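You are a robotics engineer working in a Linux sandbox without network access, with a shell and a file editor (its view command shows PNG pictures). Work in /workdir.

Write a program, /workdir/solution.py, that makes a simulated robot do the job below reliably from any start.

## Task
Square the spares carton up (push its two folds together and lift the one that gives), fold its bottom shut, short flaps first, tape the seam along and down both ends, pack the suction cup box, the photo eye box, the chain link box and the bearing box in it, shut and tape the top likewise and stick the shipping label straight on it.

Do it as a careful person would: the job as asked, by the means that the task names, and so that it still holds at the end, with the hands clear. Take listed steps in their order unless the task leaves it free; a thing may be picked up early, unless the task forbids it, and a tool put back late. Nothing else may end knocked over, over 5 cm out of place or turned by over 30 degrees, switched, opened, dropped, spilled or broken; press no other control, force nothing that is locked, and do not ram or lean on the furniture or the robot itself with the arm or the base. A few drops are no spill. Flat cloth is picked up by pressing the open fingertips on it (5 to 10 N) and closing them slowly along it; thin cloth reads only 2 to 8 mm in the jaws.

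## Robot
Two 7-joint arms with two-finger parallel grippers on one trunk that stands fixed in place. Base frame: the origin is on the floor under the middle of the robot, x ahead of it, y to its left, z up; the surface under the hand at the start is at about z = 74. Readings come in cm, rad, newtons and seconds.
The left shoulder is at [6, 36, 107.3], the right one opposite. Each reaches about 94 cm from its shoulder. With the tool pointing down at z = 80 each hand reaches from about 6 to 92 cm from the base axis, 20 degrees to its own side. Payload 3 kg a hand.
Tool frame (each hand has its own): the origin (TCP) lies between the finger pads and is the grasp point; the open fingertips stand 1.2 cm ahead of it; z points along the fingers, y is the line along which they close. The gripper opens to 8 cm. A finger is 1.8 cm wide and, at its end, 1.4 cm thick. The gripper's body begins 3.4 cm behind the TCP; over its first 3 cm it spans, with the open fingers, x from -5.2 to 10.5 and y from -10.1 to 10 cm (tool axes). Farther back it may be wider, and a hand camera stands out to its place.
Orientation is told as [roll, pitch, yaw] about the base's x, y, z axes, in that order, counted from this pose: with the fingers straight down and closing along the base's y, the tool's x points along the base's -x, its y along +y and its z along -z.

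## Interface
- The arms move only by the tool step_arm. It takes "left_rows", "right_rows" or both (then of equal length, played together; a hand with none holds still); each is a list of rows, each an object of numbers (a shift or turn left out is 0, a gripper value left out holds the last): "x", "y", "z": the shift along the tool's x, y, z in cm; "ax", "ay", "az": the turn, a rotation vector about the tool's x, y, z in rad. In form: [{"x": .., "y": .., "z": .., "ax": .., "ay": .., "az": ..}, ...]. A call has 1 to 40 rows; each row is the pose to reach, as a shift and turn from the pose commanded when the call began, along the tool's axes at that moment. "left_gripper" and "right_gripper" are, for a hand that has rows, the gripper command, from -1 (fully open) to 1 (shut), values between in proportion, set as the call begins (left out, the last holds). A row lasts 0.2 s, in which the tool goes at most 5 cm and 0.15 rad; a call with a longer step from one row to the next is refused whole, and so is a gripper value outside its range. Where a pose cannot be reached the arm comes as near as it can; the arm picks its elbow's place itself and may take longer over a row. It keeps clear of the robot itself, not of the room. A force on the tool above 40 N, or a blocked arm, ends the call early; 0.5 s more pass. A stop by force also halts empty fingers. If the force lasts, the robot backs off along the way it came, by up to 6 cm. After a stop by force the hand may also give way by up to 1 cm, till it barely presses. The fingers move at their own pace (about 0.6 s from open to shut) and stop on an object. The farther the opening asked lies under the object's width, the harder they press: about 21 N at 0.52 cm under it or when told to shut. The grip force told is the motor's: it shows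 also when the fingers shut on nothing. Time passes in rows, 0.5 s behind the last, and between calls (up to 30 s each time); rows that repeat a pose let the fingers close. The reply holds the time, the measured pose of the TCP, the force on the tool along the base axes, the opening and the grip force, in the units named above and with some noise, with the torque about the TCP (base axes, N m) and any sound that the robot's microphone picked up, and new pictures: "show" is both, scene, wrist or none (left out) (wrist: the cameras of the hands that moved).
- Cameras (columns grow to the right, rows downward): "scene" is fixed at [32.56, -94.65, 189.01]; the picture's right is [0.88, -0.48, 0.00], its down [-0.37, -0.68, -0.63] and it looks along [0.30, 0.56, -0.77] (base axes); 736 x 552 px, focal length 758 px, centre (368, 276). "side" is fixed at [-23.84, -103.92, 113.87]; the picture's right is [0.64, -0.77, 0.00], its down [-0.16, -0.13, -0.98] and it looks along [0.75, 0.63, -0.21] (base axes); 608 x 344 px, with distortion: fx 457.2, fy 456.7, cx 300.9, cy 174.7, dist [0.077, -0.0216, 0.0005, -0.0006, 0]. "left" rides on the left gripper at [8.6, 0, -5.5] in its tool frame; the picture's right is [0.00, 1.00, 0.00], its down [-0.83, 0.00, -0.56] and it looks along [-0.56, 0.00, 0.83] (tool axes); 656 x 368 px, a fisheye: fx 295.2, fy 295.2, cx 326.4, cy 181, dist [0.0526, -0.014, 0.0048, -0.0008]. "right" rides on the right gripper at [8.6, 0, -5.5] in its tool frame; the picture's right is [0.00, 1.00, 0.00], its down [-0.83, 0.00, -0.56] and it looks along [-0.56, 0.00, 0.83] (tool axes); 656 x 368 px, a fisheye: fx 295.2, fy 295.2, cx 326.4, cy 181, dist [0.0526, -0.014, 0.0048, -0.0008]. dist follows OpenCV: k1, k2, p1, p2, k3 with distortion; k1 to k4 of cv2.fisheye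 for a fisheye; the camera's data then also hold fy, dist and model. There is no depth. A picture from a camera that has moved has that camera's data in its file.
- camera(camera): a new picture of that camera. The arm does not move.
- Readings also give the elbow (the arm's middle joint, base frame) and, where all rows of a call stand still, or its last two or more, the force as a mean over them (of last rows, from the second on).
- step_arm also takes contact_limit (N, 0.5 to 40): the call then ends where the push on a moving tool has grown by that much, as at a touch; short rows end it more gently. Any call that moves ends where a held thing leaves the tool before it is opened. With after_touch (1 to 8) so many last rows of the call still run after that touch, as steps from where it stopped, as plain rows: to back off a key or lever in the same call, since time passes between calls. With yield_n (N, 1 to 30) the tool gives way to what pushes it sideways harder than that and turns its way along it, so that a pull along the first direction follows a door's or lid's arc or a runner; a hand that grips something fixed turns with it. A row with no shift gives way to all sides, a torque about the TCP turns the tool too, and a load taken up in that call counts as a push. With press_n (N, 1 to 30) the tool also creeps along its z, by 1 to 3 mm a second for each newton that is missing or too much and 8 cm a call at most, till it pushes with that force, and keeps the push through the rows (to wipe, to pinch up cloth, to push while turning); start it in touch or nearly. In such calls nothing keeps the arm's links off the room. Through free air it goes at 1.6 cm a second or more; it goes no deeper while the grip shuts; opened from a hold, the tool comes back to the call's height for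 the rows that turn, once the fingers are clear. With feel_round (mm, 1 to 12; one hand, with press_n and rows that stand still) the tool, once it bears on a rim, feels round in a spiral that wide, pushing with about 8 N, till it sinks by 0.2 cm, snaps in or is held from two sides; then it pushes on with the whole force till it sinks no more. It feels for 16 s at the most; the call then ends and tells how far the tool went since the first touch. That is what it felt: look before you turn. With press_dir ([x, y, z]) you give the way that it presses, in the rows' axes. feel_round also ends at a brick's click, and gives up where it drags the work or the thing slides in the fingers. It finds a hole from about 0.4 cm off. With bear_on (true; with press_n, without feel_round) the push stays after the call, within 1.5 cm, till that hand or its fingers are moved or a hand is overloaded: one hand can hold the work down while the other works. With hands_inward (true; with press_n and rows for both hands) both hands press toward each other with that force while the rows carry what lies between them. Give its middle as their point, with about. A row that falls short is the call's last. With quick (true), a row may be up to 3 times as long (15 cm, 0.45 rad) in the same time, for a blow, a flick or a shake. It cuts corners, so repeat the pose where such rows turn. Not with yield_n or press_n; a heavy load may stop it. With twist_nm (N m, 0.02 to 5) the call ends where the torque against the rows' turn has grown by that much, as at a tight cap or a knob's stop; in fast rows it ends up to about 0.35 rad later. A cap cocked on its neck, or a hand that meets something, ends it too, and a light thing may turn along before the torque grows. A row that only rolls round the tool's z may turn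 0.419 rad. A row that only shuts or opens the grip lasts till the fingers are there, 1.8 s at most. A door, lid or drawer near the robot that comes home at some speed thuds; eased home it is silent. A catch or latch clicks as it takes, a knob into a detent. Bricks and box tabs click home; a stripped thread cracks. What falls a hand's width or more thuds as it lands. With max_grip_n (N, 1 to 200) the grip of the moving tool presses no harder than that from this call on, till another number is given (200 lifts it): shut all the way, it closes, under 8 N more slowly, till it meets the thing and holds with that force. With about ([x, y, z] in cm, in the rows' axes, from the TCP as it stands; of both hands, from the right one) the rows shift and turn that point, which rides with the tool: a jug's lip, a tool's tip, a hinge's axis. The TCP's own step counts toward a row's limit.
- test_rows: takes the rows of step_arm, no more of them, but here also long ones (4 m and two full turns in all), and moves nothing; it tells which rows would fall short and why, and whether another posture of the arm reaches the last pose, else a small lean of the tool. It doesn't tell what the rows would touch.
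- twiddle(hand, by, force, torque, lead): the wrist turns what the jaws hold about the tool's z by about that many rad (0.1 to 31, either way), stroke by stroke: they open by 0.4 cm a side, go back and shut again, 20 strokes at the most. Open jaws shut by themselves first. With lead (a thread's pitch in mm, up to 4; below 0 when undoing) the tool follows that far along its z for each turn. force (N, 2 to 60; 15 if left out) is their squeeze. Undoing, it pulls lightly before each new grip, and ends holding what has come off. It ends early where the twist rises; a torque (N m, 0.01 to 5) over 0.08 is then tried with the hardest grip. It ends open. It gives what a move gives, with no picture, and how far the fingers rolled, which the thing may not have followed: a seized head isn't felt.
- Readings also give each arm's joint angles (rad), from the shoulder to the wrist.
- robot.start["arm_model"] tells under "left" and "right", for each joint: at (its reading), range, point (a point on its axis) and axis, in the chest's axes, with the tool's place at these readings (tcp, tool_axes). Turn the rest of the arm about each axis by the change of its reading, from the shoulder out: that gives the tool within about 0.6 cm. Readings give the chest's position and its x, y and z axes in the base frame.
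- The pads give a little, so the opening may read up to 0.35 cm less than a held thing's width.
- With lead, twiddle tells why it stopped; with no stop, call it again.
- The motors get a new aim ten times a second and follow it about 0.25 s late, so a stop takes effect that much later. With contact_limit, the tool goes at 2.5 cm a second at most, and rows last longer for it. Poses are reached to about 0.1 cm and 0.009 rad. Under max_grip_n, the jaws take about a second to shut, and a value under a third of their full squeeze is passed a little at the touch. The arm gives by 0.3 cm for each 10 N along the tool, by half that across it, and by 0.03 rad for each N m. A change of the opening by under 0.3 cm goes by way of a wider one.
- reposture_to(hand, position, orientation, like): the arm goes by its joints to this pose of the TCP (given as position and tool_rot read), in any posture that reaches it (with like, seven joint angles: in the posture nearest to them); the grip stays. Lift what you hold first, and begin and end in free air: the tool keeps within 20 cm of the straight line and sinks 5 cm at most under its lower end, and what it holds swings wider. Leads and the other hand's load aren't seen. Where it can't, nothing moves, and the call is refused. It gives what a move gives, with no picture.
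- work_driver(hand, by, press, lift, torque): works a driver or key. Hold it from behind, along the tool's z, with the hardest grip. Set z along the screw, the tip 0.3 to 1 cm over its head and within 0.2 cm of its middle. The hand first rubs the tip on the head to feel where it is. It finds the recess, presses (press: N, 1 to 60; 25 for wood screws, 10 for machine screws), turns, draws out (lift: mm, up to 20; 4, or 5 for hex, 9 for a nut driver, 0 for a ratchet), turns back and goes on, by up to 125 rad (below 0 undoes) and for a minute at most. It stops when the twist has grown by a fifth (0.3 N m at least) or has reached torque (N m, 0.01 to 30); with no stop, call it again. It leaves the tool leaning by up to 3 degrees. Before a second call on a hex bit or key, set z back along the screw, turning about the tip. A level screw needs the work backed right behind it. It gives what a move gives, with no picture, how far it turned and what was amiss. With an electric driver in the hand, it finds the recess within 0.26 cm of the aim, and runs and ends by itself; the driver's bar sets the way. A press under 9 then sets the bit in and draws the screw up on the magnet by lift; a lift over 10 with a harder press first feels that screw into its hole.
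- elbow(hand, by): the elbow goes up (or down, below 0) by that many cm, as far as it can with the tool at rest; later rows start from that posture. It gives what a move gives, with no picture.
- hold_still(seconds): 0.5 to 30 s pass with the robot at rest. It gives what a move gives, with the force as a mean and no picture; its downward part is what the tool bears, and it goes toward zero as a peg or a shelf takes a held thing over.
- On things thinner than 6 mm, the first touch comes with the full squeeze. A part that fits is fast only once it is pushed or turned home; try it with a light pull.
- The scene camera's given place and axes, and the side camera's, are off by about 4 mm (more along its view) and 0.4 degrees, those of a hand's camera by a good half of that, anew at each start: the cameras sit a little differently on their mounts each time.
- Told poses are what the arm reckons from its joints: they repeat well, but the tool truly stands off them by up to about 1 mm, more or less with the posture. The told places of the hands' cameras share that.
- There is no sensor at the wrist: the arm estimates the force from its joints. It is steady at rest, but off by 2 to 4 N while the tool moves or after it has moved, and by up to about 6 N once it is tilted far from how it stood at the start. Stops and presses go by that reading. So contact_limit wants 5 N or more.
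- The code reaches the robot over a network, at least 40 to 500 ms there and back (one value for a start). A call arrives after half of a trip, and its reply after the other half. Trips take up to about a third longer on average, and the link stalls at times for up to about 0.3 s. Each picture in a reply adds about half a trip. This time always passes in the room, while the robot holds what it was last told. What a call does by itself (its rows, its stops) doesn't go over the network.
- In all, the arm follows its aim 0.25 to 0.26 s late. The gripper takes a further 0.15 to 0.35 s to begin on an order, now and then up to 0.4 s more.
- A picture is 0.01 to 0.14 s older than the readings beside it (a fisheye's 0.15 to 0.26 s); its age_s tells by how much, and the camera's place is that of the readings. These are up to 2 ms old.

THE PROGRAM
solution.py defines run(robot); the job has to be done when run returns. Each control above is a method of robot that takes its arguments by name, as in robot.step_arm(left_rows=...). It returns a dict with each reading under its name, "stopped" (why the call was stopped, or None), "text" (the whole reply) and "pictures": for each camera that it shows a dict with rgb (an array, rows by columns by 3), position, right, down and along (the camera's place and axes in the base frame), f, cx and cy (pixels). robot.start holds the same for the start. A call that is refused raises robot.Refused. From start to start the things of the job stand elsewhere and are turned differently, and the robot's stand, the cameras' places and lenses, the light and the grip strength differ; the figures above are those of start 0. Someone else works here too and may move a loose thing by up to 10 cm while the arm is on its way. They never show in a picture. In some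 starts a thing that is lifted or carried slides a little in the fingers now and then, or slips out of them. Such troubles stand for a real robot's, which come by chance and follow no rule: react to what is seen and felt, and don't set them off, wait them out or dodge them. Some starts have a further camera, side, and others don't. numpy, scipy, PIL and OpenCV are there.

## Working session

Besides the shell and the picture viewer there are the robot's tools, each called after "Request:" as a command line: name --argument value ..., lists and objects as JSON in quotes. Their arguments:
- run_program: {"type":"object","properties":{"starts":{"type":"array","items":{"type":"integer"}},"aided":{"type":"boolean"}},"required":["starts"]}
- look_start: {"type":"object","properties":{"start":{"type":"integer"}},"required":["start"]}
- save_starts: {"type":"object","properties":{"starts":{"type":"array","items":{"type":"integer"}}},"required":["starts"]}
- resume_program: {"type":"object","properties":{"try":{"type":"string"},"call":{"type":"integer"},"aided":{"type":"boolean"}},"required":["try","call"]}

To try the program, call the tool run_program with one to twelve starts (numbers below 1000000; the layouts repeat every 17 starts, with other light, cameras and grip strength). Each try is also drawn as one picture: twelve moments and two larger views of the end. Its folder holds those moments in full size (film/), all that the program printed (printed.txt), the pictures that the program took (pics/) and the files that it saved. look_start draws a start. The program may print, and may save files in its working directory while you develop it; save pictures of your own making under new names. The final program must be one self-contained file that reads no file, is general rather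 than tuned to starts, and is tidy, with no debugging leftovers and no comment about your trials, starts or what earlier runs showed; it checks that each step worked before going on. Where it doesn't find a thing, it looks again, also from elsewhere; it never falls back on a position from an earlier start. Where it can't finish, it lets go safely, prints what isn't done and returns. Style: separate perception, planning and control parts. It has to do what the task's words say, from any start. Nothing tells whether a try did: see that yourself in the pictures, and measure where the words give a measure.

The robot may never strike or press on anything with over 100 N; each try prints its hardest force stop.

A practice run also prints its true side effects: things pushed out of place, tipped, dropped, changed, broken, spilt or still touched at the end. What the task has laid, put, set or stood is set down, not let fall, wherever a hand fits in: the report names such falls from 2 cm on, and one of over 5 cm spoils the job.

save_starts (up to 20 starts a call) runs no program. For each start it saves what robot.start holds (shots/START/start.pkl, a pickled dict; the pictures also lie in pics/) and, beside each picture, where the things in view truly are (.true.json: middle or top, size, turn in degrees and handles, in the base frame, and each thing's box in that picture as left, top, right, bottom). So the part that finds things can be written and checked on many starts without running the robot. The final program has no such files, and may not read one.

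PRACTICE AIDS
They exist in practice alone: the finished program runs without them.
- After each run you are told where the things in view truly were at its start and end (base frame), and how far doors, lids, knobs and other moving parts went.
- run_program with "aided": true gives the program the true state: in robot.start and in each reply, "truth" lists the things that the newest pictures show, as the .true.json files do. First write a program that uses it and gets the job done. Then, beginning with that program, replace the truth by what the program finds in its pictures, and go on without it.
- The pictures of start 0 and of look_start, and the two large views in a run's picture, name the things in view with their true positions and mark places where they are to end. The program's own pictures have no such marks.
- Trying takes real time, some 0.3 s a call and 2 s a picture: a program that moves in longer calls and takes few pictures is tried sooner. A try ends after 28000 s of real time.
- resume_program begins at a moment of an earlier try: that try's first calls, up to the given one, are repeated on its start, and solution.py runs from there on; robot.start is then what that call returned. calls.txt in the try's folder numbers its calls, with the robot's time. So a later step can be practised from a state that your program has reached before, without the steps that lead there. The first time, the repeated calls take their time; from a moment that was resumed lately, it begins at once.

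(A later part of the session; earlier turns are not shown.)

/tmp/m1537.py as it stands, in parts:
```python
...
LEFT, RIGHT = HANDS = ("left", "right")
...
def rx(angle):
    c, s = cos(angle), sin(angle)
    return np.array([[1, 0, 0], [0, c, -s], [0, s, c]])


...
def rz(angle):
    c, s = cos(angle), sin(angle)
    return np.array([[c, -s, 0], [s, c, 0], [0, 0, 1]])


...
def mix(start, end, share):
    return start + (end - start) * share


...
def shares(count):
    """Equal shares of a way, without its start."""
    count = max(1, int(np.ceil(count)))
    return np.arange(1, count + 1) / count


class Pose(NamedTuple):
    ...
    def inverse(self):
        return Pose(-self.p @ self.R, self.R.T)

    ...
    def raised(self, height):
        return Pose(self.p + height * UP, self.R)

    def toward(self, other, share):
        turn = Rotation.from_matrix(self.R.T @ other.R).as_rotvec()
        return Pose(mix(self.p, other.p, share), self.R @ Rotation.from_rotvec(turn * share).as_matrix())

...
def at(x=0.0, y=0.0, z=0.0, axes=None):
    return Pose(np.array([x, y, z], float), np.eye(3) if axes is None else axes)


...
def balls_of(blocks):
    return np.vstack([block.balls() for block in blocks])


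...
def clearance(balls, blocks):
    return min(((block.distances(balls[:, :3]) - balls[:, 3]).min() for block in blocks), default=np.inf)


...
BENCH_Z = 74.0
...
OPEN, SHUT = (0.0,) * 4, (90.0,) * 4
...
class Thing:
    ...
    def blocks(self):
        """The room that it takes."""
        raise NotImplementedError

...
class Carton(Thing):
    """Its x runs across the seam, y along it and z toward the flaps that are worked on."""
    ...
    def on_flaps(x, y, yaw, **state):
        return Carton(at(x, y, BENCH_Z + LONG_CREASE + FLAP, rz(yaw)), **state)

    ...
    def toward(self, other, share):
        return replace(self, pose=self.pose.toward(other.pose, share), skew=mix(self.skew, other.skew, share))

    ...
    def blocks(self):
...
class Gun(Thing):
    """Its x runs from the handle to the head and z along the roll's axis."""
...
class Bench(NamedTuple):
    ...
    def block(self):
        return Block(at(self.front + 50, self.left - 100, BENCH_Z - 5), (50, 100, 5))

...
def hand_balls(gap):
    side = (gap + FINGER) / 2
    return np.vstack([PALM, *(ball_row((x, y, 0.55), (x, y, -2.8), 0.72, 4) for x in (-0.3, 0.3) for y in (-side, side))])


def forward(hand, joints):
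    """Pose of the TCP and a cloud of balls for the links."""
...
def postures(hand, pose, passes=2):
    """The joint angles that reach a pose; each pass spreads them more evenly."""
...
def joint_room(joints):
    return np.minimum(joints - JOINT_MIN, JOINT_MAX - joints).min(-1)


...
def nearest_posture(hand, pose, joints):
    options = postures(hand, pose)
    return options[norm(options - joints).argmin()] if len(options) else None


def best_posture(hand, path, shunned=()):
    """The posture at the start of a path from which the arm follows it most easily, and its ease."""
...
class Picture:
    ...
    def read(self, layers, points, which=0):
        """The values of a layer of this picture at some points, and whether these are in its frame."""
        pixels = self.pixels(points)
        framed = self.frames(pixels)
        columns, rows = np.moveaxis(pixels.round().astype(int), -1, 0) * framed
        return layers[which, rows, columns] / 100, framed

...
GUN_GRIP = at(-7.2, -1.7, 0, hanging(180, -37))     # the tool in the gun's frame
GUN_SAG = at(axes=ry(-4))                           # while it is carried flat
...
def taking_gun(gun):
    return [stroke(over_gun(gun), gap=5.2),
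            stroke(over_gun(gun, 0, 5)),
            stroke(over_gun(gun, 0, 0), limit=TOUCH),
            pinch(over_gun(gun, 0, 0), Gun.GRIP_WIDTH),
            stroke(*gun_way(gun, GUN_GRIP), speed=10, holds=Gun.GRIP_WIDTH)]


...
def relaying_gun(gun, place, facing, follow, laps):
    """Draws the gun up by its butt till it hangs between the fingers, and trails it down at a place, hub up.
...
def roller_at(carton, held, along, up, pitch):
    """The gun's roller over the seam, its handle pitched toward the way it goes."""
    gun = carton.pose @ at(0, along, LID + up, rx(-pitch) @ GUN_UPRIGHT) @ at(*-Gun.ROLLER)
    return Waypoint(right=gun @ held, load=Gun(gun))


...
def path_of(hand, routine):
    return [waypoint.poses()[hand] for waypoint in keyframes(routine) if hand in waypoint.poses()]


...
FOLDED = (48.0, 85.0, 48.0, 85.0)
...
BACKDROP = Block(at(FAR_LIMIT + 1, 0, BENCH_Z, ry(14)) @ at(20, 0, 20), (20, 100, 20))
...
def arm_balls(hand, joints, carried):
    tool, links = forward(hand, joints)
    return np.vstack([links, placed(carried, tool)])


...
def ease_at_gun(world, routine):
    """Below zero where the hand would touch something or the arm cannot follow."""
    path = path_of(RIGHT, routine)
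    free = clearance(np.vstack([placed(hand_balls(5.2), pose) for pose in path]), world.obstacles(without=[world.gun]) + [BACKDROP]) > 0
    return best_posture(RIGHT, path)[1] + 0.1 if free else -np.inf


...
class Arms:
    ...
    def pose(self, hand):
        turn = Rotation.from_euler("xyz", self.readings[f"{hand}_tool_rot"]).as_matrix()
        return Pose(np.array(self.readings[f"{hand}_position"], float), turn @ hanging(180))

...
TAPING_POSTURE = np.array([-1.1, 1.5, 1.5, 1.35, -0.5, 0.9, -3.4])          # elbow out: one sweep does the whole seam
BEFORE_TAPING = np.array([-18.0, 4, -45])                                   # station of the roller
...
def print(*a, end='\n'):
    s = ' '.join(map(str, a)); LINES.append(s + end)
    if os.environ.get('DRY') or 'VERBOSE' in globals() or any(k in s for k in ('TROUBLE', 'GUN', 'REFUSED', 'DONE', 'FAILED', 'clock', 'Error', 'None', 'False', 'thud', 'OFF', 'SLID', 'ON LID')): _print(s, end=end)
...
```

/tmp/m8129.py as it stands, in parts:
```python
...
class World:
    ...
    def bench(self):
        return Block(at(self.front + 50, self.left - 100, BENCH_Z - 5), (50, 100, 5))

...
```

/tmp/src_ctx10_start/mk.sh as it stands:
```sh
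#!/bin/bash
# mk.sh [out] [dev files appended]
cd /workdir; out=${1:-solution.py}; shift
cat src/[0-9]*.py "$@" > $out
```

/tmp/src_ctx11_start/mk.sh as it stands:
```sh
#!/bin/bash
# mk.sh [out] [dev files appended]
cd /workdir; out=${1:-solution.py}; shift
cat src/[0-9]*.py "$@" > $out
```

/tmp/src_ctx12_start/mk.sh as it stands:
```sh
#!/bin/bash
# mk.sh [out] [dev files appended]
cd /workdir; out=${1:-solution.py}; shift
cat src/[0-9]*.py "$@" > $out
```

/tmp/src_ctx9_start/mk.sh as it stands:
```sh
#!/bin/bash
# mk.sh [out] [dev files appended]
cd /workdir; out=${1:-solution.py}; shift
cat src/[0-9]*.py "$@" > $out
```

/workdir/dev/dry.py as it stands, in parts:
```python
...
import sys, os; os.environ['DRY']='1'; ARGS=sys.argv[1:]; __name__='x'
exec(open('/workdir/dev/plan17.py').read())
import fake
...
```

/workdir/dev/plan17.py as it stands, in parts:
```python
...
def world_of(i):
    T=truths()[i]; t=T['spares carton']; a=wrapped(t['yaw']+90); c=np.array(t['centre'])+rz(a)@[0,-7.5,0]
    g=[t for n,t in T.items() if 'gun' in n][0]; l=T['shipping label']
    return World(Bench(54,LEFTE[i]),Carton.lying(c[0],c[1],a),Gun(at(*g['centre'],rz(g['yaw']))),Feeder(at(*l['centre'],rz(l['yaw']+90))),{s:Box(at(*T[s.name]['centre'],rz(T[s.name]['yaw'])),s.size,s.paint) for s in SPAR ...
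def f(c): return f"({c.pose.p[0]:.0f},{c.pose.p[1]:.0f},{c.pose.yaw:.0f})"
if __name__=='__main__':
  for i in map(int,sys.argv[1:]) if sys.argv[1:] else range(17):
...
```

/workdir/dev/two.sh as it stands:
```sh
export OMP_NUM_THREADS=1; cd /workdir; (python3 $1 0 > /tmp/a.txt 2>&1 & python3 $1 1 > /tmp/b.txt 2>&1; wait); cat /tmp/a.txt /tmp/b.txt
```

```bash
cd /workdir; export OMP_NUM_THREADS=1; cat > /tmp/t.py <<'EOF'
exec(open('/workdir/dev/plan17.py').read().split("if __name__")[0])
np.set_printoptions(precision=2,suppress=True,linewidth=170)
def postures_along(hand, first, poses, last):
    stages = [stage for stage in (postures(hand, pose)[::2] for pose in poses) if len(stage)]
    ways, costs = first[None, None], np.zeros(1)
    for stage in stages + [last[None]]:
        options = costs[:, None] + cdist(ways[:, -1], stage, "sqeuclidean") - np.minimum(joint_room(stage), 0.4)
        ways, costs = np.hstack([ways[options.argmin(0)], stage[:, None]]), options.min(0)
    return ways[0, 1:-1]
ROLL=GUN_GRIP.inverse()@at(*Gun.ROLL)
def swing(a,b):
    a,b=a@ROLL,b@ROLL
    return [Pose(np.r_[m.p[:2],mix(a.p[2],BENCH_Z+12,s)],m.R)@ROLL.inverse() for s in shares(6) for m in [a.toward(b,s)]]
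def show(w,Q):
    load=np.vstack([hand_balls(2.3),balls_of(Gun(GUN_GRIP.inverse()).blocks())+(0,0,0,1.5)])
    for a,q in zip([Q[0]]+list(Q),Q):
        B=[arm_balls(RIGHT,mix(a,q,s),load) for s in (.25,.5,.75,1)]
        print('  ',q,(forward(RIGHT,q)[0]@ROLL).p.round(),f'step {np.abs(q-a).max():.2f} room {joint_room(q):.2f}',*(f'{min(clearance(b,o) for b in B):.1f}' for o in ([w.bench.block()],w.carton.blocks(),[BACKDROP])))
for i,g in ((7,None),(12,None),(1,Gun(at(64,-55,76.9,rz(-30))))):
    w=world_of(i); w.carton=Carton.on_flaps(66,-16,30,flaps=FOLDED); g=g or w.gun
    ready=roller_at(w.carton,GUN_GRIP,*BEFORE_TAPING).right; qr=nearest_posture(RIGHT,ready,TAPING_POSTURE)
    low=g.pose.raised(6)@at(-3)@GUN_GRIP@GUN_SAG; q0=nearest_posture(RIGHT,low,best_posture(RIGHT,path_of(RIGHT,taking_gun(g)))[0])
    print(i); show(w,[q0,*postures_along(RIGHT,q0,swing(low,ready),qr),qr])
w.carton=replace(w.carton,flaps=SHUT); print('back')
st=[(17,8,30),(10,8,10),(1,8,7),(-8,8,0),(-15,7,-25)]; P=[roller_at(w.carton,GUN_GRIP,*s).right for s in st]
q0=nearest_posture(RIGHT,P[0],np.array([-1.18,1.3,1.67,2.14,-1.87,.81,-2.51])); show(w,[q0,*postures_along(RIGHT,q0,P[1:],qr),qr])
EOF
python3 /tmp/t.py
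```

```text
7
   [-0.71  0.78  0.06  1.64  1.2   0.51 -1.88] [ 76. -75.  84.] step 0.00 room 0.94 5.1 38.4 2.6
   [-1.04  0.9   0.52  1.63  1.14  0.36 -2.45] [ 77. -69.  84.] step 0.57 room 0.83 3.0 33.2 1.7
   [-1.21  1.06  0.8   1.58  0.95  0.34 -2.87] [ 77. -64.  84.] step 0.41 room 0.67 2.6 27.3 1.9
   [-1.27  1.22  0.99  1.54  0.62  0.39 -3.1 ] [ 78. -58.  85.] step 0.33 room 0.51 2.8 21.1 3.6
   [-1.25  1.34  1.13  1.48  0.28  0.5  -3.27] [ 79. -53.  85.] step 0.34 room 0.38 3.4 14.1 6.6
   [-1.2   1.46  1.28  1.42 -0.1   0.63 -3.4 ] [ 80. -47.  86.] step 0.38 room 0.25 3.1 7.4 7.7
   [-1.12  1.54  1.43  1.39 -0.44  0.78 -3.55] [ 81. -42.  86.] step 0.34 room 0.10 3.2 3.5 5.6
   [-1.12  1.45  1.58  1.35 -0.5   0.9  -3.37] [ 81. -42.  99.] step 0.18 room 0.28 6.7 3.7 6.2
12
   [-0.48  0.94  0.05  1.37  0.99  0.7  -1.79] [ 86. -56.  84.] step 0.00 room 0.79 5.1 26.7 -8.4
   [-0.69  0.99  0.35  1.35  0.86  0.58 -2.21] [ 85. -54.  84.] step 0.42 room 0.73 3.8 22.6 -8.0
   [-0.85  1.1   0.64  1.32  0.65  0.52 -2.57] [ 84. -51.  84.] step 0.36 room 0.63 3.1 19.4 -5.3
   [-0.97  1.22  0.89  1.3   0.38  0.53 -2.85] [ 84. -49.  85.] step 0.28 room 0.51 3.2 14.2 -1.3
   [-1.04  1.33  1.08  1.3   0.11  0.59 -3.11] [ 83. -47.  85.] step 0.26 room 0.39 3.0 9.6 3.4
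   [-1.08  1.43  1.25  1.32 -0.13  0.67 -3.35] [ 82. -44.  86.] step 0.25 room 0.29 2.8 5.5 5.2
   [-1.12  1.54  1.43  1.39 -0.44  0.78 -3.55] [ 81. -42.  86.] step 0.31 room 0.10 2.9 3.5 5.6
   [-1.12  1.45  1.58  1.35 -0.5   0.9  -3.37] [ 81. -42.  99.] step 0.18 room 0.28 6.7 3.7 6.2
1
   [-1.72  1.01  1.23  2.5  -2.38  0.86  1.78] [ 65. -55.  84.] step 0.00 room 0.30 5.1 13.8 16.7
   [-1.48  0.8   1.24  2.35 -1.71  0.73  1.92] [ 68. -52.  84.] step 0.68 room 0.16 1.9 8.0 16.2
   [-1.27  0.72  1.17  2.15 -1.01  0.69  1.85] [ 70. -50.  84.] step 0.70 room 0.23 -1.3 4.9 14.0
   [-1.07  0.73  1.04  1.89 -0.42  0.78  1.8 ] [ 73. -48.  85.] step 0.59 room 0.28 -2.6 4.9 12.3
   [-0.89  0.79  0.86  1.62  0.05  0.9   1.85] [ 76. -46.  85.] step 0.47 room 0.23 -2.6 9.1 10.4
   [-0.78  0.88  0.72  1.41  0.44  0.95  1.98] [ 78. -44.  86.] step 0.39 room 0.09 -1.7 6.0 7.5
   [-1.13  1.63  1.5   1.38 -0.59  0.81 -3.48] [ 81. -42.  86.] step 5.46 room 0.10 -4.1 0.3 -8.0
   [-1.12  1.45  1.58  1.35 -0.5   0.9  -3.37] [ 81. -42.  99.] step 0.18 room 0.28 6.7 3.8 6.2
back
   [-0.72  0.8   1.88  2.1  -1.81  1.23 -2.2 ] [ 57.  -1. 112.] step 0.00 room 0.93 22.7 7.4 33.3
   [-1.09  0.97  1.93  2.14 -1.67  0.89 -2.3 ] [ 63. -11. 111.] step 0.37 room 0.76 21.7 4.5 28.6
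   [-1.21  1.07  1.88  2.1  -1.6   0.8  -2.5 ] [ 68. -19. 111.] step 0.20 room 0.66 23.0 5.2 23.9
   [-1.28  1.12  1.79  1.98 -1.36  0.69 -2.78] [ 73. -28. 110.] step 0.28 room 0.61 23.0 5.2 18.9
   [-1.23  1.31  1.68  1.66 -0.84  0.75 -3.18] [ 78. -37. 106.] step 0.52 room 0.42 20.6 5.0 13.4
   [-1.12  1.45  1.58  1.35 -0.5   0.9  -3.37] [ 81. -42.  99.] step 0.34 room 0.28 16.5 5.2 8.7
```

```bash
cd /workdir; export OMP_NUM_THREADS=1; sed -i '/^for i,g in/,$d' /tmp/t.py; cp /tmp/t.py /tmp/base.py; cat >> /tmp/t.py <<'EOF'
GP=np.array([-0.7,0.8,0.1,1.6,1.1,0.5,-2.0])
def fam(g):
    Q=[GP]
    for p in path_of(RIGHT,taking_gun(g)[:3])+[g.pose.raised(6)@at(-3)@GUN_GRIP]:
        q=nearest_posture(RIGHT,p,Q[-1])
        if q is None: return None
        Q.append(q)
    return np.array(Q)
for i in range(17):
    g=world_of(i).gun; Q=fam(g); print(i,g.pose.p[:2].round(),round(g.pose.yaw),Q[3],joint_room(Q).min().round(2),best_posture(RIGHT,path_of(RIGHT,taking_gun(g)))[0][[4,6]])
for h in (-60,-30,0,30,60,90):
    print(h,' | '.join(' '.join('  --   ' if (Q:=fam(Gun(at(x,y,76.9,rz(h))))) is None else f'{np.abs(Q[1]-GP).max():.1f}/{joint_room(Q).min():.1f}' for x in (62,68,76,86,95)) for y in (-42,-56,-72)))
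EOF
python3 /tmp/t.py
```

```text
0 [ 81. -66.] 33 [-0.58  1.08  0.06  1.25  0.87  0.71 -1.78] 0.65 [ 0.81 -1.67]
1 [ 77. -52.] 21 [-0.57  0.81  0.31  1.8   1.26  0.22 -1.98] 0.8 [ 1.13 -1.68]
2 [ 77. -66.] 15 [-0.6   0.9   0.14  1.61  1.14  0.38 -1.83] 0.83 [ 1.08 -1.64]
3 [ 86. -63.] 26 [-0.48  1.14  0.03  1.16  0.9   0.62 -1.62] 0.59 [ 0.92 -1.55]
4 [ 80. -68.] 30 [-0.59  1.07  0.04  1.26  0.9   0.7  -1.78] 0.65 [ 0.83 -1.66]
5 [ 86. -53.] 32 [-0.41  1.03  0.11  1.36  0.92  0.52 -1.69] 0.7 [ 0.95 -1.6 ]
6 [ 74. -70.] 16 [-0.68  0.9   0.13  1.61  1.09  0.44 -1.86] 0.83 [ 0.97 -1.66]
7 [ 75. -76.] 10 [-0.7   0.97  0.1   1.48  1.04  0.44 -1.74] 0.76 [ 0.97 -1.58]
8 [ 75. -71.] 10 [-0.63  0.9   0.1   1.61  1.19  0.38 -1.83] 0.83 [ 1.04 -1.61]
9 [ 86. -53.] -12 [-0.19  0.97  0.12  1.59  1.09 -0.14 -1.08] 0.43 [ 1.12 -0.88]
10 [ 79. -65.] 8 [-0.57  0.9   0.17  1.63  1.21  0.25 -1.77] 0.82 [ 1.08 -1.53]
11 [ 86. -56.] 4 [-0.35  0.99  0.14  1.49  1.09  0.12 -1.43] 0.69 [ 1.05 -1.25]
12 [ 86. -57.] 34 [-0.45  1.12  0.08  1.19  0.85  0.65 -1.67] 0.61 [ 0.84 -1.58]
13 [ 80. -65.] 10 [-0.54  0.92  0.14  1.58  1.17  0.29 -1.74] 0.81 [ 1.06 -1.53]
14 [ 84. -64.] 7 [-0.49  1.    0.13  1.46  1.04  0.25 -1.53] 0.73 [ 1.01 -1.38]
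15 [ 75. -76.] 10 [-0.7   0.97  0.1   1.48  1.04  0.44 -1.74] 0.76 [ 0.97 -1.58]
16 [ 84. -58.] 34 [-0.46  1.06  0.06  1.29  0.91  0.64 -1.74] 0.66 [ 0.85 -1.63]
-60 2.6/0.4 2.6/0.3 2.7/0.3 2.8/0.2 3.0/0.1 | 1.2/0.0 2.3/0.4 2.4/0.4 2.6/0.2 2.8/0.1 | 1.0/0.0 1.3/0.0 2.2/0.4 2.4/0.2   --   
-30 1.2/0.0 1.1/0.0 1.1/0.0 2.0/0.5 2.1/0.3 | 1.3/0.2 0.9/0.0 1.0/0.0 1.7/0.6 1.9/0.3 | 0.7/0.4 0.8/0.1 1.0/0.0 1.5/0.6 1.8/0.0
0 1.0/0.1 0.9/0.3 0.7/0.1 1.1/0.4 1.3/0.6 | 0.9/0.5 0.8/0.7 0.6/0.7 0.9/0.6 1.1/0.5 | 0.6/0.8 0.5/0.8 0.5/0.8 0.8/0.6   --   
30 0.9/0.5 0.8/0.7 0.5/0.8 0.5/0.8 0.7/0.5 | 0.7/0.7 0.6/0.9 0.4/0.9 0.5/0.7   --    | 0.4/0.9 0.4/0.9 0.4/0.7   --      --   
60 0.6/0.8 0.5/0.9 0.4/0.9 0.5/0.6   --    | 0.6/0.9 0.6/0.9 0.6/0.7   --      --    | 0.9/0.7 0.9/0.6   --      --      --   
90 0.7/0.9 0.8/0.8 1.0/0.6   --      --    | 1.0/0.8 1.1/0.6   --      --      --    |   --      --      --      --      --   
```

```bash
cd /workdir; export OMP_NUM_THREADS=1; cp /tmp/base.py /tmp/t.py; cat >> /tmp/t.py <<'EOF'
def G(x,y,h,a): return Gun(at(x,y,76.9,rz(h)@rx(180*a))@at(*-Gun.ROLL))
S=[G(69,-40,125,0),G(73,-40,125,0),G(73,-59,82,0),G(61,-55,170,1),G(65,-55,170,1),G(75,-47,33,1),G(78,-44,88,1),G(67,-54,-144,1),G(70,-54,-80,0),G(82,-62,0,1)]
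w=world_of(1); w.carton=Carton.on_flaps(66,-16,30,flaps=FOLDED)
for pl in [(64,-55,-30),(64,-55,-5),(64,-60,-10),(66,-50,0),(64,-52,15),(68,-52,40)][int(sys.argv[1])::2]:
    place=Gun(at(*pl[:2],76.9,rz(pl[2]))); out=[]
    for g in S:
        w.gun=g
        out.append(max((round(ease_at_gun(w,relaying_gun(g,place,f,fo,l)),2),f,fo) for l,f,fo in itertools.product((0,1,-1),(1,-1),(0.9,0.4,0,-0.4))))
    print(pl,' '.join(f'{e:.2f}({f},{fo})' for e,f,fo in out),flush=True)
EOF
time bash dev/two.sh /tmp/t.py
```

```text
(64, -55, -30) 0.62(-1,0.9) -inf(1,0.9) 0.54(-1,0.9) 0.63(1,0.9) 0.31(1,0.9) 0.62(-1,0.9) 0.63(1,0.9) 0.63(1,0.9) 0.62(1,0.9) 0.62(-1,0.4)
(64, -60, -10) 0.64(-1,0.9) -inf(1,0.9) 0.54(-1,0.9) 0.68(1,0.9) 0.31(1,0.9) 0.49(-1,0.9) 0.66(1,0.9) 0.67(1,0.9) 0.49(1,0.4) 0.52(1,0.4)
(64, -52, 15) 0.65(-1,0.9) -inf(1,0.9) 0.54(-1,0.9) 0.67(1,0.9) 0.31(1,0.9) 0.43(-1,0.9) 0.66(1,0.9) 0.67(1,0.9) 0.43(1,0.9) 0.52(1,0.4)
(64, -55, -5) 0.64(-1,0.9) -inf(1,0.9) 0.54(-1,0.9) 0.66(1,0.9) 0.31(1,0.9) 0.48(-1,0.9) 0.66(1,0.9) 0.65(1,0.9) 0.48(1,0.9) 0.52(1,0.4)
(66, -50, 0) 0.66(-1,0.9) -inf(1,0.9) 0.54(-1,0.9) 0.68(1,0.9) 0.31(1,0.9) 0.49(-1,0.9) 0.67(1,0.9) 0.67(1,0.9) 0.49(1,0.4) 0.52(1,0.4)
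(68, -52, 40) 0.66(-1,0.9) -inf(1,0.9) 0.54(-1,0.9) 0.67(1,0.9) 0.31(1,0.9) 0.35(-1,0.9) 0.66(1,0.9) 0.67(1,0.9) 0.35(1,-0.4) 0.52(1,0.4)
real	0m50.645s
user	1m38.433s
sys	0m0.108s
```

```bash
cd /workdir; wc -l src/*.py; cat src/9_job.py
```

```text
    28 src/0_head.py
   158 src/1_geometry.py
   288 src/2_things.py
   138 src/3_arm.py
   102 src/4_camera.py
   109 src/5a_fitting.py
   176 src/5b_finding.py
   481 src/6_routines.py
   477 src/7_places.py
   166 src/8_control.py
   479 src/9_job.py
  2602 total


# ===================================================================== the job

TRIES = 4
CLEAR_Z = 104.0         # above all things of the job
SURVEY = {LEFT: [((72, 12), 180), ((70, 8), 235), ((70, 8), 100)],          # places on the bench, and from which side
          RIGHT: [((78, -56), 180), ((72, -30), 180), ((72, -30), 270), ((72, -30), 110)]}
TAPING_POSTURE = np.array([-1.1, 1.5, 1.5, 1.35, -0.5, 0.9, -3.4])          # elbow out: one sweep does the whole seam
BEFORE_TAPING = np.array([-18.0, 4, -45])                                   # station of the roller


class Job:
    def __init__(self, robot):
        self.arms = Arms(robot)
        self.world = self.layout = None
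        self.gun_grip = GUN_GRIP
        self.gun_place = None       # where the gun was taken from, till it is back

    def steps(self):
        def bottom(carton):
            return to_shut(carton, self.layout.folding, self.layout.taping)

        def top(carton):
            return to_shut(carton, self.layout.packing, self.layout.sealing)

        return [("finding the things", self.survey),
                ("clearing room for the carton", self.clear_room),
                ("squaring the carton up", lambda: self.work(lambda carton: to_square(carton, self.layout))),
                ("folding the bottom", partial(self.work, bottom)),
                ("taping the bottom", partial(self.tape, bottom)),
                ("turning the carton over", self.open_for_packing),
                *((f"packing the {spare.name}", partial(self.pack, spare)) for spare in SPARES),
                ("folding the top", partial(self.work, top)),
                ("taping the top", partial(self.tape, top)),
                ("sticking the label on", self.stick_label),
                ("putting the tape gun back", self.tidy_gun)]

    # ------------------------------------------------------------------ moving

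    def obstacles(self):
        return self.world.obstacles() if self.world else [Block(at(100, 0, BENCH_Z), (50, 100, 12))]

    def go(self, paths, postures=None):
        """Takes hands to the starts of their paths, in postures that suit them; an empty hand makes way if need be."""
        arms, obstacles = self.arms, self.obstacles()
        empty = [hand for hand in HANDS if OTHER[hand] in paths and arms.loads[hand] is None]
        for goals in [postures] if postures else start_postures(paths):
            for making_way in (None, None, *empty):
                if making_way is not None:
                    arms.travel(making_way, REST[making_way], best_posture(making_way, [REST[making_way]])[0], obstacles)
                waiting = sorted((hand for hand in paths if arms.aims[hand] is not paths[hand][0]), key=lambda hand: hand == making_way)
                if all([arms.travel(hand, paths[hand][0], goals[hand], obstacles) for hand in waiting]):
                    return
        raise Trouble("the arms find no way to the work")

    def rest(self, *hands):
        self.go({hand: [REST[hand]] for hand in hands})

    def go_to_start(self, routine):
        hands = routine[0].waypoints[0].poses()
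        idle = [hand for hand in HANDS if hand not in hands and self.arms.loads[hand] is None]
        if idle and in_the_way(self.arms.balls(idle[0]), routine):
            self.rest(*idle)
        self.go({hand: path_of(hand, routine) for hand in hands})
        self.arms.play(routine[0])

    def perform(self, routine):
        for step in routine:
            self.arms.play(step)

    def close_in(self, plan, look):
        """Goes to the start of a routine and looks from there, till the thing is where it was planned for."""
        routine = plan()
        for _ in range(TRIES):
            self.go_to_start(routine)
            look(self.arms.pictures(routine[0].waypoints[0].poses()))
            routine = plan()
            if all(self.arms.aims[hand].distance(pose) < 2 and self.arms.aims[hand].angle(pose) < 10
                   for hand, pose in routine[0].waypoints[0].poses().items()):
                return routine
        raise Trouble("the thing does not stay in its place")

    @contextmanager
    def attempt(self):
        """After a trouble the hands come clear of the work, so that it can be looked at and tried again."""
        try:
            yield
        except Trouble as trouble:
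            self.note(trouble)
            self.back_off()

    def note(self, trouble):
        print(f"Trying again: {trouble}")

    def back_off(self):
        """Sets down what was just picked up and lifts the hands; they keep what they have carried away."""
        arms = self.arms
        with suppress(Trouble):
            arms.retrace()
        for hand in (hand for hand in HANDS if arms.loads[hand] is None):
            with suppress(Trouble):
                arms.play(stroke(Waypoint(**{hand: arms.aims[hand]}), gap=min(WIDE_OPEN, arms.gap(hand) + 1.5), dwell=0.6))
        for hand in (hand for hand in HANDS if arms.aims[hand].p[2] < CLEAR_Z):
            with suppress(Trouble):
                arms.play(stroke(Waypoint(**{hand: (arms.aims[hand] @ at(z=-3)).raised(min(CLEAR_Z - arms.aims[hand].p[2], 22))})))

    def give_up(self):
        """Lowers what the hands still carry over the bench till it touches, and lets go."""
        for hand, aim in self.arms.aims.items():
            if self.arms.loads[hand] is not None:
                over = self.world.bench.well_over(aim)
                with suppress(Trouble):
                    self.arms.play(stroke(*(Waypoint(**{hand: over.raised(up)}) for up in (0, BENCH_Z + 3 - aim.p[2])), limit=TOUCH / 2))
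                self.arms.emptied(hand)
        self.back_off()

    # ----------------------------------------------------------------- looking

    def view(self, target, azimuths, distance=42, slant=30):
        """Pictures of a point, by hand from these sides."""
        poses = {hand: reachable_view(hand, target, azimuth, distance, slant, self.obstacles()) for hand, azimuth in azimuths.items()}
        poses = {hand: [pose] for hand, pose in poses.items() if pose is not None}
        self.go(poses)
        return self.arms.pictures(poses)

    def view_bench(self, count=None, turn=0, distance=48):
        pictures = []
        for hand, views in SURVEY.items():
            self.rest(OTHER[hand])
            for place, azimuth in views[:count]:
                pictures += self.view(np.r_[place, BENCH_Z], {hand: azimuth + turn}, distance, 20)
        return pictures

    def search(self, find, pictures=()):
        """What `find` sees in these pictures or, failing that, from other places."""
        found = find(pictures) if pictures else None
        found = found or find(self.view_bench(count=2)) or find(self.view_bench(turn=30, distance=38))
        if found is None:
            raise Trouble("a thing is not to be seen")
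        return found

    def survey(self):
        pictures = self.view_bench()
        self.arms.mountings, self.world = calibrated(pictures, self.search(find_world, pictures))
        self.layout = Layout(self.world)

    def look_at_carton(self, *guesses):
        guess = guesses[0]
        pictures = self.view(guess.pose.p, {LEFT: guess.pose.yaw + 115, RIGHT: guess.pose.yaw - 115}, slant=35)
        self.world.carton = self.search(lambda pictures: find_carton(pictures, self.world, guesses), pictures)
        return pictures

    def tracked_carton(self, pictures, *in_front):
        world = self.world
        around = world.solids(without=[world.carton]) + [block for thing in in_front for block in thing.solids()]
        return track_carton(pictures, world.carton, around)

    def confirm_carton(self, pictures):
        if seen := self.tracked_carton(pictures):
            self.world.carton = seen
        else:
            self.look_at_carton(self.world.carton)

    def look_at_box(self, spare, pictures=()):
        self.world.boxes[spare] = self.search(lambda pictures: find_box(pictures, self.world, spare), pictures)

    def look_at_gun(self, near):
        target = np.r_[max(near.p[0], self.world.bench.front + 12), near.p[1], BENCH_Z]
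        pictures = [picture for azimuth in (130, 210) for picture in self.view(target, {RIGHT: azimuth}, 42, 20)]
        self.world.gun = self.search(lambda pictures: find_gun(pictures, self.world), pictures)

    def look_at_feeder(self, pictures=()):
        self.world.feeder = self.search(lambda pictures: find_feeder(pictures, self.world), pictures)

    # ------------------------------------------------------------------ carton

    def work(self, next_move):
        """Does what the carton needs next and looks at it again, till it needs nothing more."""
        def plan():
            move = next_move(self.world.carton)
            if move is None:
                raise Trouble("the carton has changed")
            return move[0]

        for _ in range(2 * TRIES + 1):
            if next_move(self.world.carton) is None:
                return
            result = self.world.carton
            with self.attempt():
                routine = self.close_in(plan, self.confirm_carton)
                result = next_move(self.world.carton)[1]
                self.perform(routine)
            before, self.world.carton = self.world.carton, result
            self.look_at_carton(result, before)
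        raise Trouble("the carton does not come out as it should")

    def open_for_packing(self):
        self.work(lambda carton: to_receive(carton, self.layout))

    # ------------------------------------------------------------------- boxes

    def clear_room(self):
        """Boxes that the flat carton hems in get their turn once it has been drawn near."""
        self.arrange_boxes()
        self.work(lambda carton: to_draw_near(carton, self.layout))
        self.arrange_boxes()

    def arrange_boxes(self):
        boxes = self.world.boxes
        for _ in range(TRIES * len(SPARES)):
            misplaced = [spare for spare in boxes if not well_placed(self.world, self.layout, spare, boxes[spare])]
            misplaced.sort(key=lambda spare: -boxes[spare].pose.p[1])
            if not any(map(self.shift, misplaced)) and not any(map(self.slide, misplaced)):
                return

    def approach_box(self, spare, routine, within):
        """Goes to the start of a routine and gives the box as it is seen from there."""
        planned = self.world.boxes[spare]
        self.go_to_start(routine)
        self.look_at_box(spare, self.arms.pictures(routine[0].waypoints[0].poses()))
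        box = self.world.boxes[spare] = self.world.boxes[spare].turned_like(planned)
        if box.pose.distance(planned.pose) > within or box.pose.angle(planned.pose) > 10 or norm(np.subtract(box.size, planned.size)) > 0.4:
            raise Trouble(f"the {spare.name} has been moved")
        self.go_to_start(routine)
        return box

    def take(self, spare, grasp, onward):
        box = self.approach_box(spare, taking_box(self.world.boxes[spare], grasp) + onward, 1.2)
        self.perform(taking_box(box, grasp))
        return box

    def shift(self, spare):
        """Moves a box to a better place; tells whether there was a way to try."""
        plan = shifting_plan(self.world, self.layout, spare)
        if plan is None:
            return False
        grasp, place = plan
        route = carrying_route(self.world, spare, grasp, place)
        carrying, setting = carrying_box(grasp, route), setting_box(grasp, route[-1], [place.moved(up=1.5), place.moved(up=0.15)])
        with self.attempt():
            self.take(spare, grasp, carrying + setting)
            self.perform(carrying)
            self.set_down(setting, 2.4)
        self.look_at_box(spare, self.arms.pictures([grasp.hand]))
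        return True

    def set_down(self, routine, short_by):
        """A box that touches just short of its place is let go there."""
        *lowering, release, leaving, lifting = routine
        (hand, goal), = release.waypoints[0].poses().items()
        try:
            self.perform(lowering)
        except Trouble:
            if self.arms.pose(hand).distance(goal) > short_by:
                raise
            release = release._replace(waypoints=[Waypoint(**{hand: self.arms.pose(hand)})])
        self.perform([release, leaving, lifting])

    def slide(self, spare):
        """Draws a box to where it can be grasped; tells whether there was a way to try."""
        routine = sliding_plan(self.world, spare)
        if routine is None:
            return False
        with self.attempt():
            self.approach_box(spare, routine, 0.8)
            self.perform(routine)
        self.look_at_box(spare, self.arms.pictures(routine[0].waypoints[0].poses()))
        return True

    def pack(self, spare):
        world = self.world
        for _ in range(2 * TRIES):
            self.open_for_packing()
            grasp = packing_grasp(world, world.carton, spare, world.boxes[spare])
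            if grasp is None:
                if not (self.shift(spare) or self.slide(spare)):
                    self.work(lambda carton: to_stand(carton, self.layout.aside, carrying=carrying_by_flaps))
                    self.arrange_boxes()
                continue
            with self.attempt():
                self.put_in(spare, grasp)
            pictures = self.view(world.carton.pose.p, {LEFT: world.carton.pose.yaw + 180}, 36, 8)
            self.confirm_carton(pictures)
            if inside := find_packed(pictures, world.carton, spare):
                world.packed[spare] = inside
                del world.boxes[spare]
                return
            self.look_at_box(spare)
        raise Trouble(f"the {spare.name} does not get into the carton")

    def put_in(self, spare, grasp):
        world, arms = self.world, self.arms

        def descent(grasp):
            return descent_into(world.carton, world.packed.values(), world.boxes[spare], grasp, SLOTS[spare])

        route = carrying_route(world, spare, grasp, descent(grasp)[0], LIFTS[-1:])
        box = self.take(spare, grasp, carrying_box(grasp, route) + setting_box(grasp, route[-1], descent(grasp)))
        self.perform(carrying_box(grasp, route))
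        planned = replace(box, pose=arms.pose(LEFT) @ grasp.tool.inverse())
        pictures = self.view(planned.pose.raised(-4).p, {RIGHT: world.carton.pose.yaw - 110}, 32, 68)
        seen = find_held(pictures, planned, arms.pose(LEFT))
        if seen is None or seen.pose.distance(planned.pose) > 1.5 or seen.pose.angle(planned.pose) > 15:
            raise Trouble(f"the {spare.name} sits badly in the fingers")
        world.carton = self.tracked_carton(pictures + arms.pictures([LEFT]), seen) or world.carton
        held = grasp._replace(tool=seen.pose.inverse() @ arms.pose(LEFT))
        self.set_down(setting_box(held, route[-1], descent(held)), 1.5)

    # -------------------------------------------------------------------- tape

    def tape(self, shutting):
        world = self.world
        for _ in range(2 * TRIES):
            self.work(shutting)
            self.take_gun()
            with self.attempt():
                self.use_gun()
            self.return_gun()
            pictures = self.look_at_carton(replace(world.carton, flaps=SHUT), replace(world.carton, flaps=FOLDED))
            if is_taped(pictures, world.carton):
                with suppress(Trouble):
                    self.tidy_gun()
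                return
        raise Trouble("the tape does not cover the seam and both its ends")

    def take_gun(self):
        world, arms = self.world, self.arms
        self.look_at_gun(world.gun.pose)
        self.gun_place = self.gun_place or world.gun
        for _ in range(2 * TRIES):
            routine = to_get_gun(world)
            with self.attempt():
                self.go_to_start(routine)
                self.perform(routine)
                if is_ready(world):
                    world.gun, self.gun_grip = None, GUN_GRIP
                    arms.loads[RIGHT] = balls_of(Gun(GUN_GRIP.inverse()).blocks()) + (0, 0, 0, 1.5)
                    return
            self.look_at_gun(arms.pose(RIGHT))
        raise Trouble("the tape gun does not stay in the hand")

    def return_gun(self):
        routine = returning_gun(self.gun_place, self.gun_grip)
        for _ in range(TRIES):
            if self.arms.loads[RIGHT] is None:
                self.look_at_gun(self.arms.pose(RIGHT) @ GUN_GRIP.inverse())
                if is_at(self.world.gun, self.gun_place):
                    self.gun_place = None
                return
            with self.attempt():
                self.go_to_start(routine)
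                self.perform(routine)
        raise Trouble("the tape gun cannot be put back")

    def tidy_gun(self):
        for _ in range(TRIES):
            if self.gun_place is None:
                return
            self.take_gun()
            self.return_gun()
        raise Trouble("the tape gun does not lie in its place")

    def use_gun(self):
        world, arms = self.world, self.arms
        ready = roller_at(world.carton, GUN_GRIP, *BEFORE_TAPING)
        self.go({RIGHT: [ready.right]}, {RIGHT: nearest_posture(RIGHT, ready.right, TAPING_POSTURE)})
        pictures = self.view(ready.load.pose.p, {LEFT: 170}, 38, 60)
        self.go_to_start(holding_shut(world.carton))
        pictures += arms.pictures([LEFT])
        gun = find_held(pictures, Gun(arms.pose(RIGHT) @ GUN_GRIP.inverse()), arms.pose(RIGHT))
        if gun is not None:
            self.gun_grip = gun.pose.inverse() @ ready.right
        if gun is None or not is_at(gun, ready.load, 4.0):
            raise Trouble("the tape gun sits badly in the fingers")
        carton = self.tracked_carton(pictures, gun)
        if carton is None:
            raise Trouble("the carton has been moved")
        self.perform(holding_shut(carton))
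        world.carton = replace(carton, flaps=SHUT)
        self.run_tape(world.carton, self.gun_grip)

    def run_tape(self, carton, held):
        """One strip: up the right end, along the seam and down the left end, the left hand holding the carton."""
        arms, (_, along, up) = self.arms, carton.pose.R.T

        def roll(*stations, speed=3.0):
            nonlocal station
            waypoints = []
            for goal in np.array(stations):
                count = max(norm((goal - station)[:2]) / (speed * Arms.ROW_TIME), abs(goal - station)[2] / 4)
                waypoints += [roller_at(carton, held, *mix(station, goal, share)) for share in shares(count)]
                station = goal
            arms.play(stroke(*waypoints, speed=20, holds=Gun.GRIP_WIDTH))

        def press(deepest, count, direction, push):
            nonlocal station
            stations = np.linspace(station, deepest, count)
            station = stations[arms.feel([roller_at(carton, held, *each) for each in stations], direction, push)]
            return station

        station = BEFORE_TAPING
        roll((-13.6, -4.2, -58))
        wall = press((-10.6, -3.8, -58), 13, -along, 4.8)[0]
        roll((wall, 1.1, -58), (wall - 1.3, -0.7, -58), speed=1.5)
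        roll((wall - 1.1, 1.6, -30), (-10.2, 2.1, 7))
        top = press((-10.2, 0.3, 7), 13, up, 8)[1]
        roll((-4, top, 7), speed=2)
        arms.play(stroke(on_seam(carton, 5, 25, 10), speed=8))
        self.rest(LEFT)
        arms.lower_elbow(RIGHT, 20)
        roll((10.8, top, 7), (10.8, top + 0.7, 9), (12.9, top + 0.6, 70), (13.4, -0.6, 85))
        self.go({LEFT: [on_seam(carton, 0, 15, up).left for up in (12, 0)]})
        self.perform([stroke(on_seam(carton, 0, 15, 0.2), speed=7), hold_down(on_seam(carton, 0, 15, 0), 22)])
        wall = press((11.4, -0.6, 85), 14, along, 7)[0]
        roll((wall, -4.7, 85), (wall + 0.6, -4.7, 85), speed=1.5)
        arms.play(stroke(on_seam(carton, 0, 15, 12)))
        self.rest(LEFT)
        roll((17, -4.5, 60), (17, 15, 20), speed=4)

    # ------------------------------------------------------------------- label

    def stick_label(self):
        world = self.world
        for _ in range(TRIES):
            self.work(lambda carton: to_stand(carton, self.layout.labelling))
            hand = label_hand(world.feeder)
            with self.attempt():
                self.take_label(hand)
            for _ in range(TRIES):
                if self.arms.loads[hand] is not None:
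                    with self.attempt():
                        self.lay_label(hand)
            if label := self.label_on_lid():
                break
        else:
            raise Trouble("the label does not get onto the carton")
        with self.attempt():
            self.go_to_start(dabbing_label(label.pose))
            self.perform(dabbing_label(label.pose))
        label = self.label_on_lid()
        if label is None or not is_at(label, Label(label_place(world.carton))):
            raise Trouble("the label does not lie straight on the carton")

    def take_label(self, hand):
        from_above = self.view(self.world.feeder.pose.p, {hand: 180}, 32, 25)
        self.look_at_feeder(from_above)
        self.perform(self.close_in(lambda: taking_label(hand, self.world.feeder), lambda pictures: self.look_at_feeder(from_above + pictures)))
        self.arms.loads[hand] = ball_row((0, 0, 3), (0, 0, 7), 5.0, 2)

    def lay_label(self, hand):
        world = self.world
        place = label_place(world.carton, hand)
        self.go_to_start(laying_label(hand, place))
        pictures = self.arms.pictures([OTHER[hand]])
        planned = Label(place @ LABEL_PINCH @ at(5.1))
        seen = find_held(pictures, planned, place @ LABEL_PINCH @ at(axes=rx(-90))) or planned
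        world.carton = self.tracked_carton(pictures, seen) or world.carton
        self.perform(laying_label(hand, label_place(world.carton, hand), planned.pose.inverse() @ seen.pose))

    def label_on_lid(self):
        place = label_place(self.world.carton)
        pictures = self.view(place.p, {RIGHT: place.heading}, 30, 10)
        self.confirm_carton(pictures)
        return find_label(pictures, label_place(self.world.carton))


def run(robot):
    job = Job(robot)
    steps = job.steps()
    for number, (_, step) in enumerate(steps):
        try:
            step()
        except (Trouble, robot.Refused) as trouble:
            job.give_up()
            print(f"Stopped: {trouble}. Not done: {', '.join(name for name, _ in steps[number:])}.")
            break
    with suppress(Trouble):
        job.rest(*HANDS)
```

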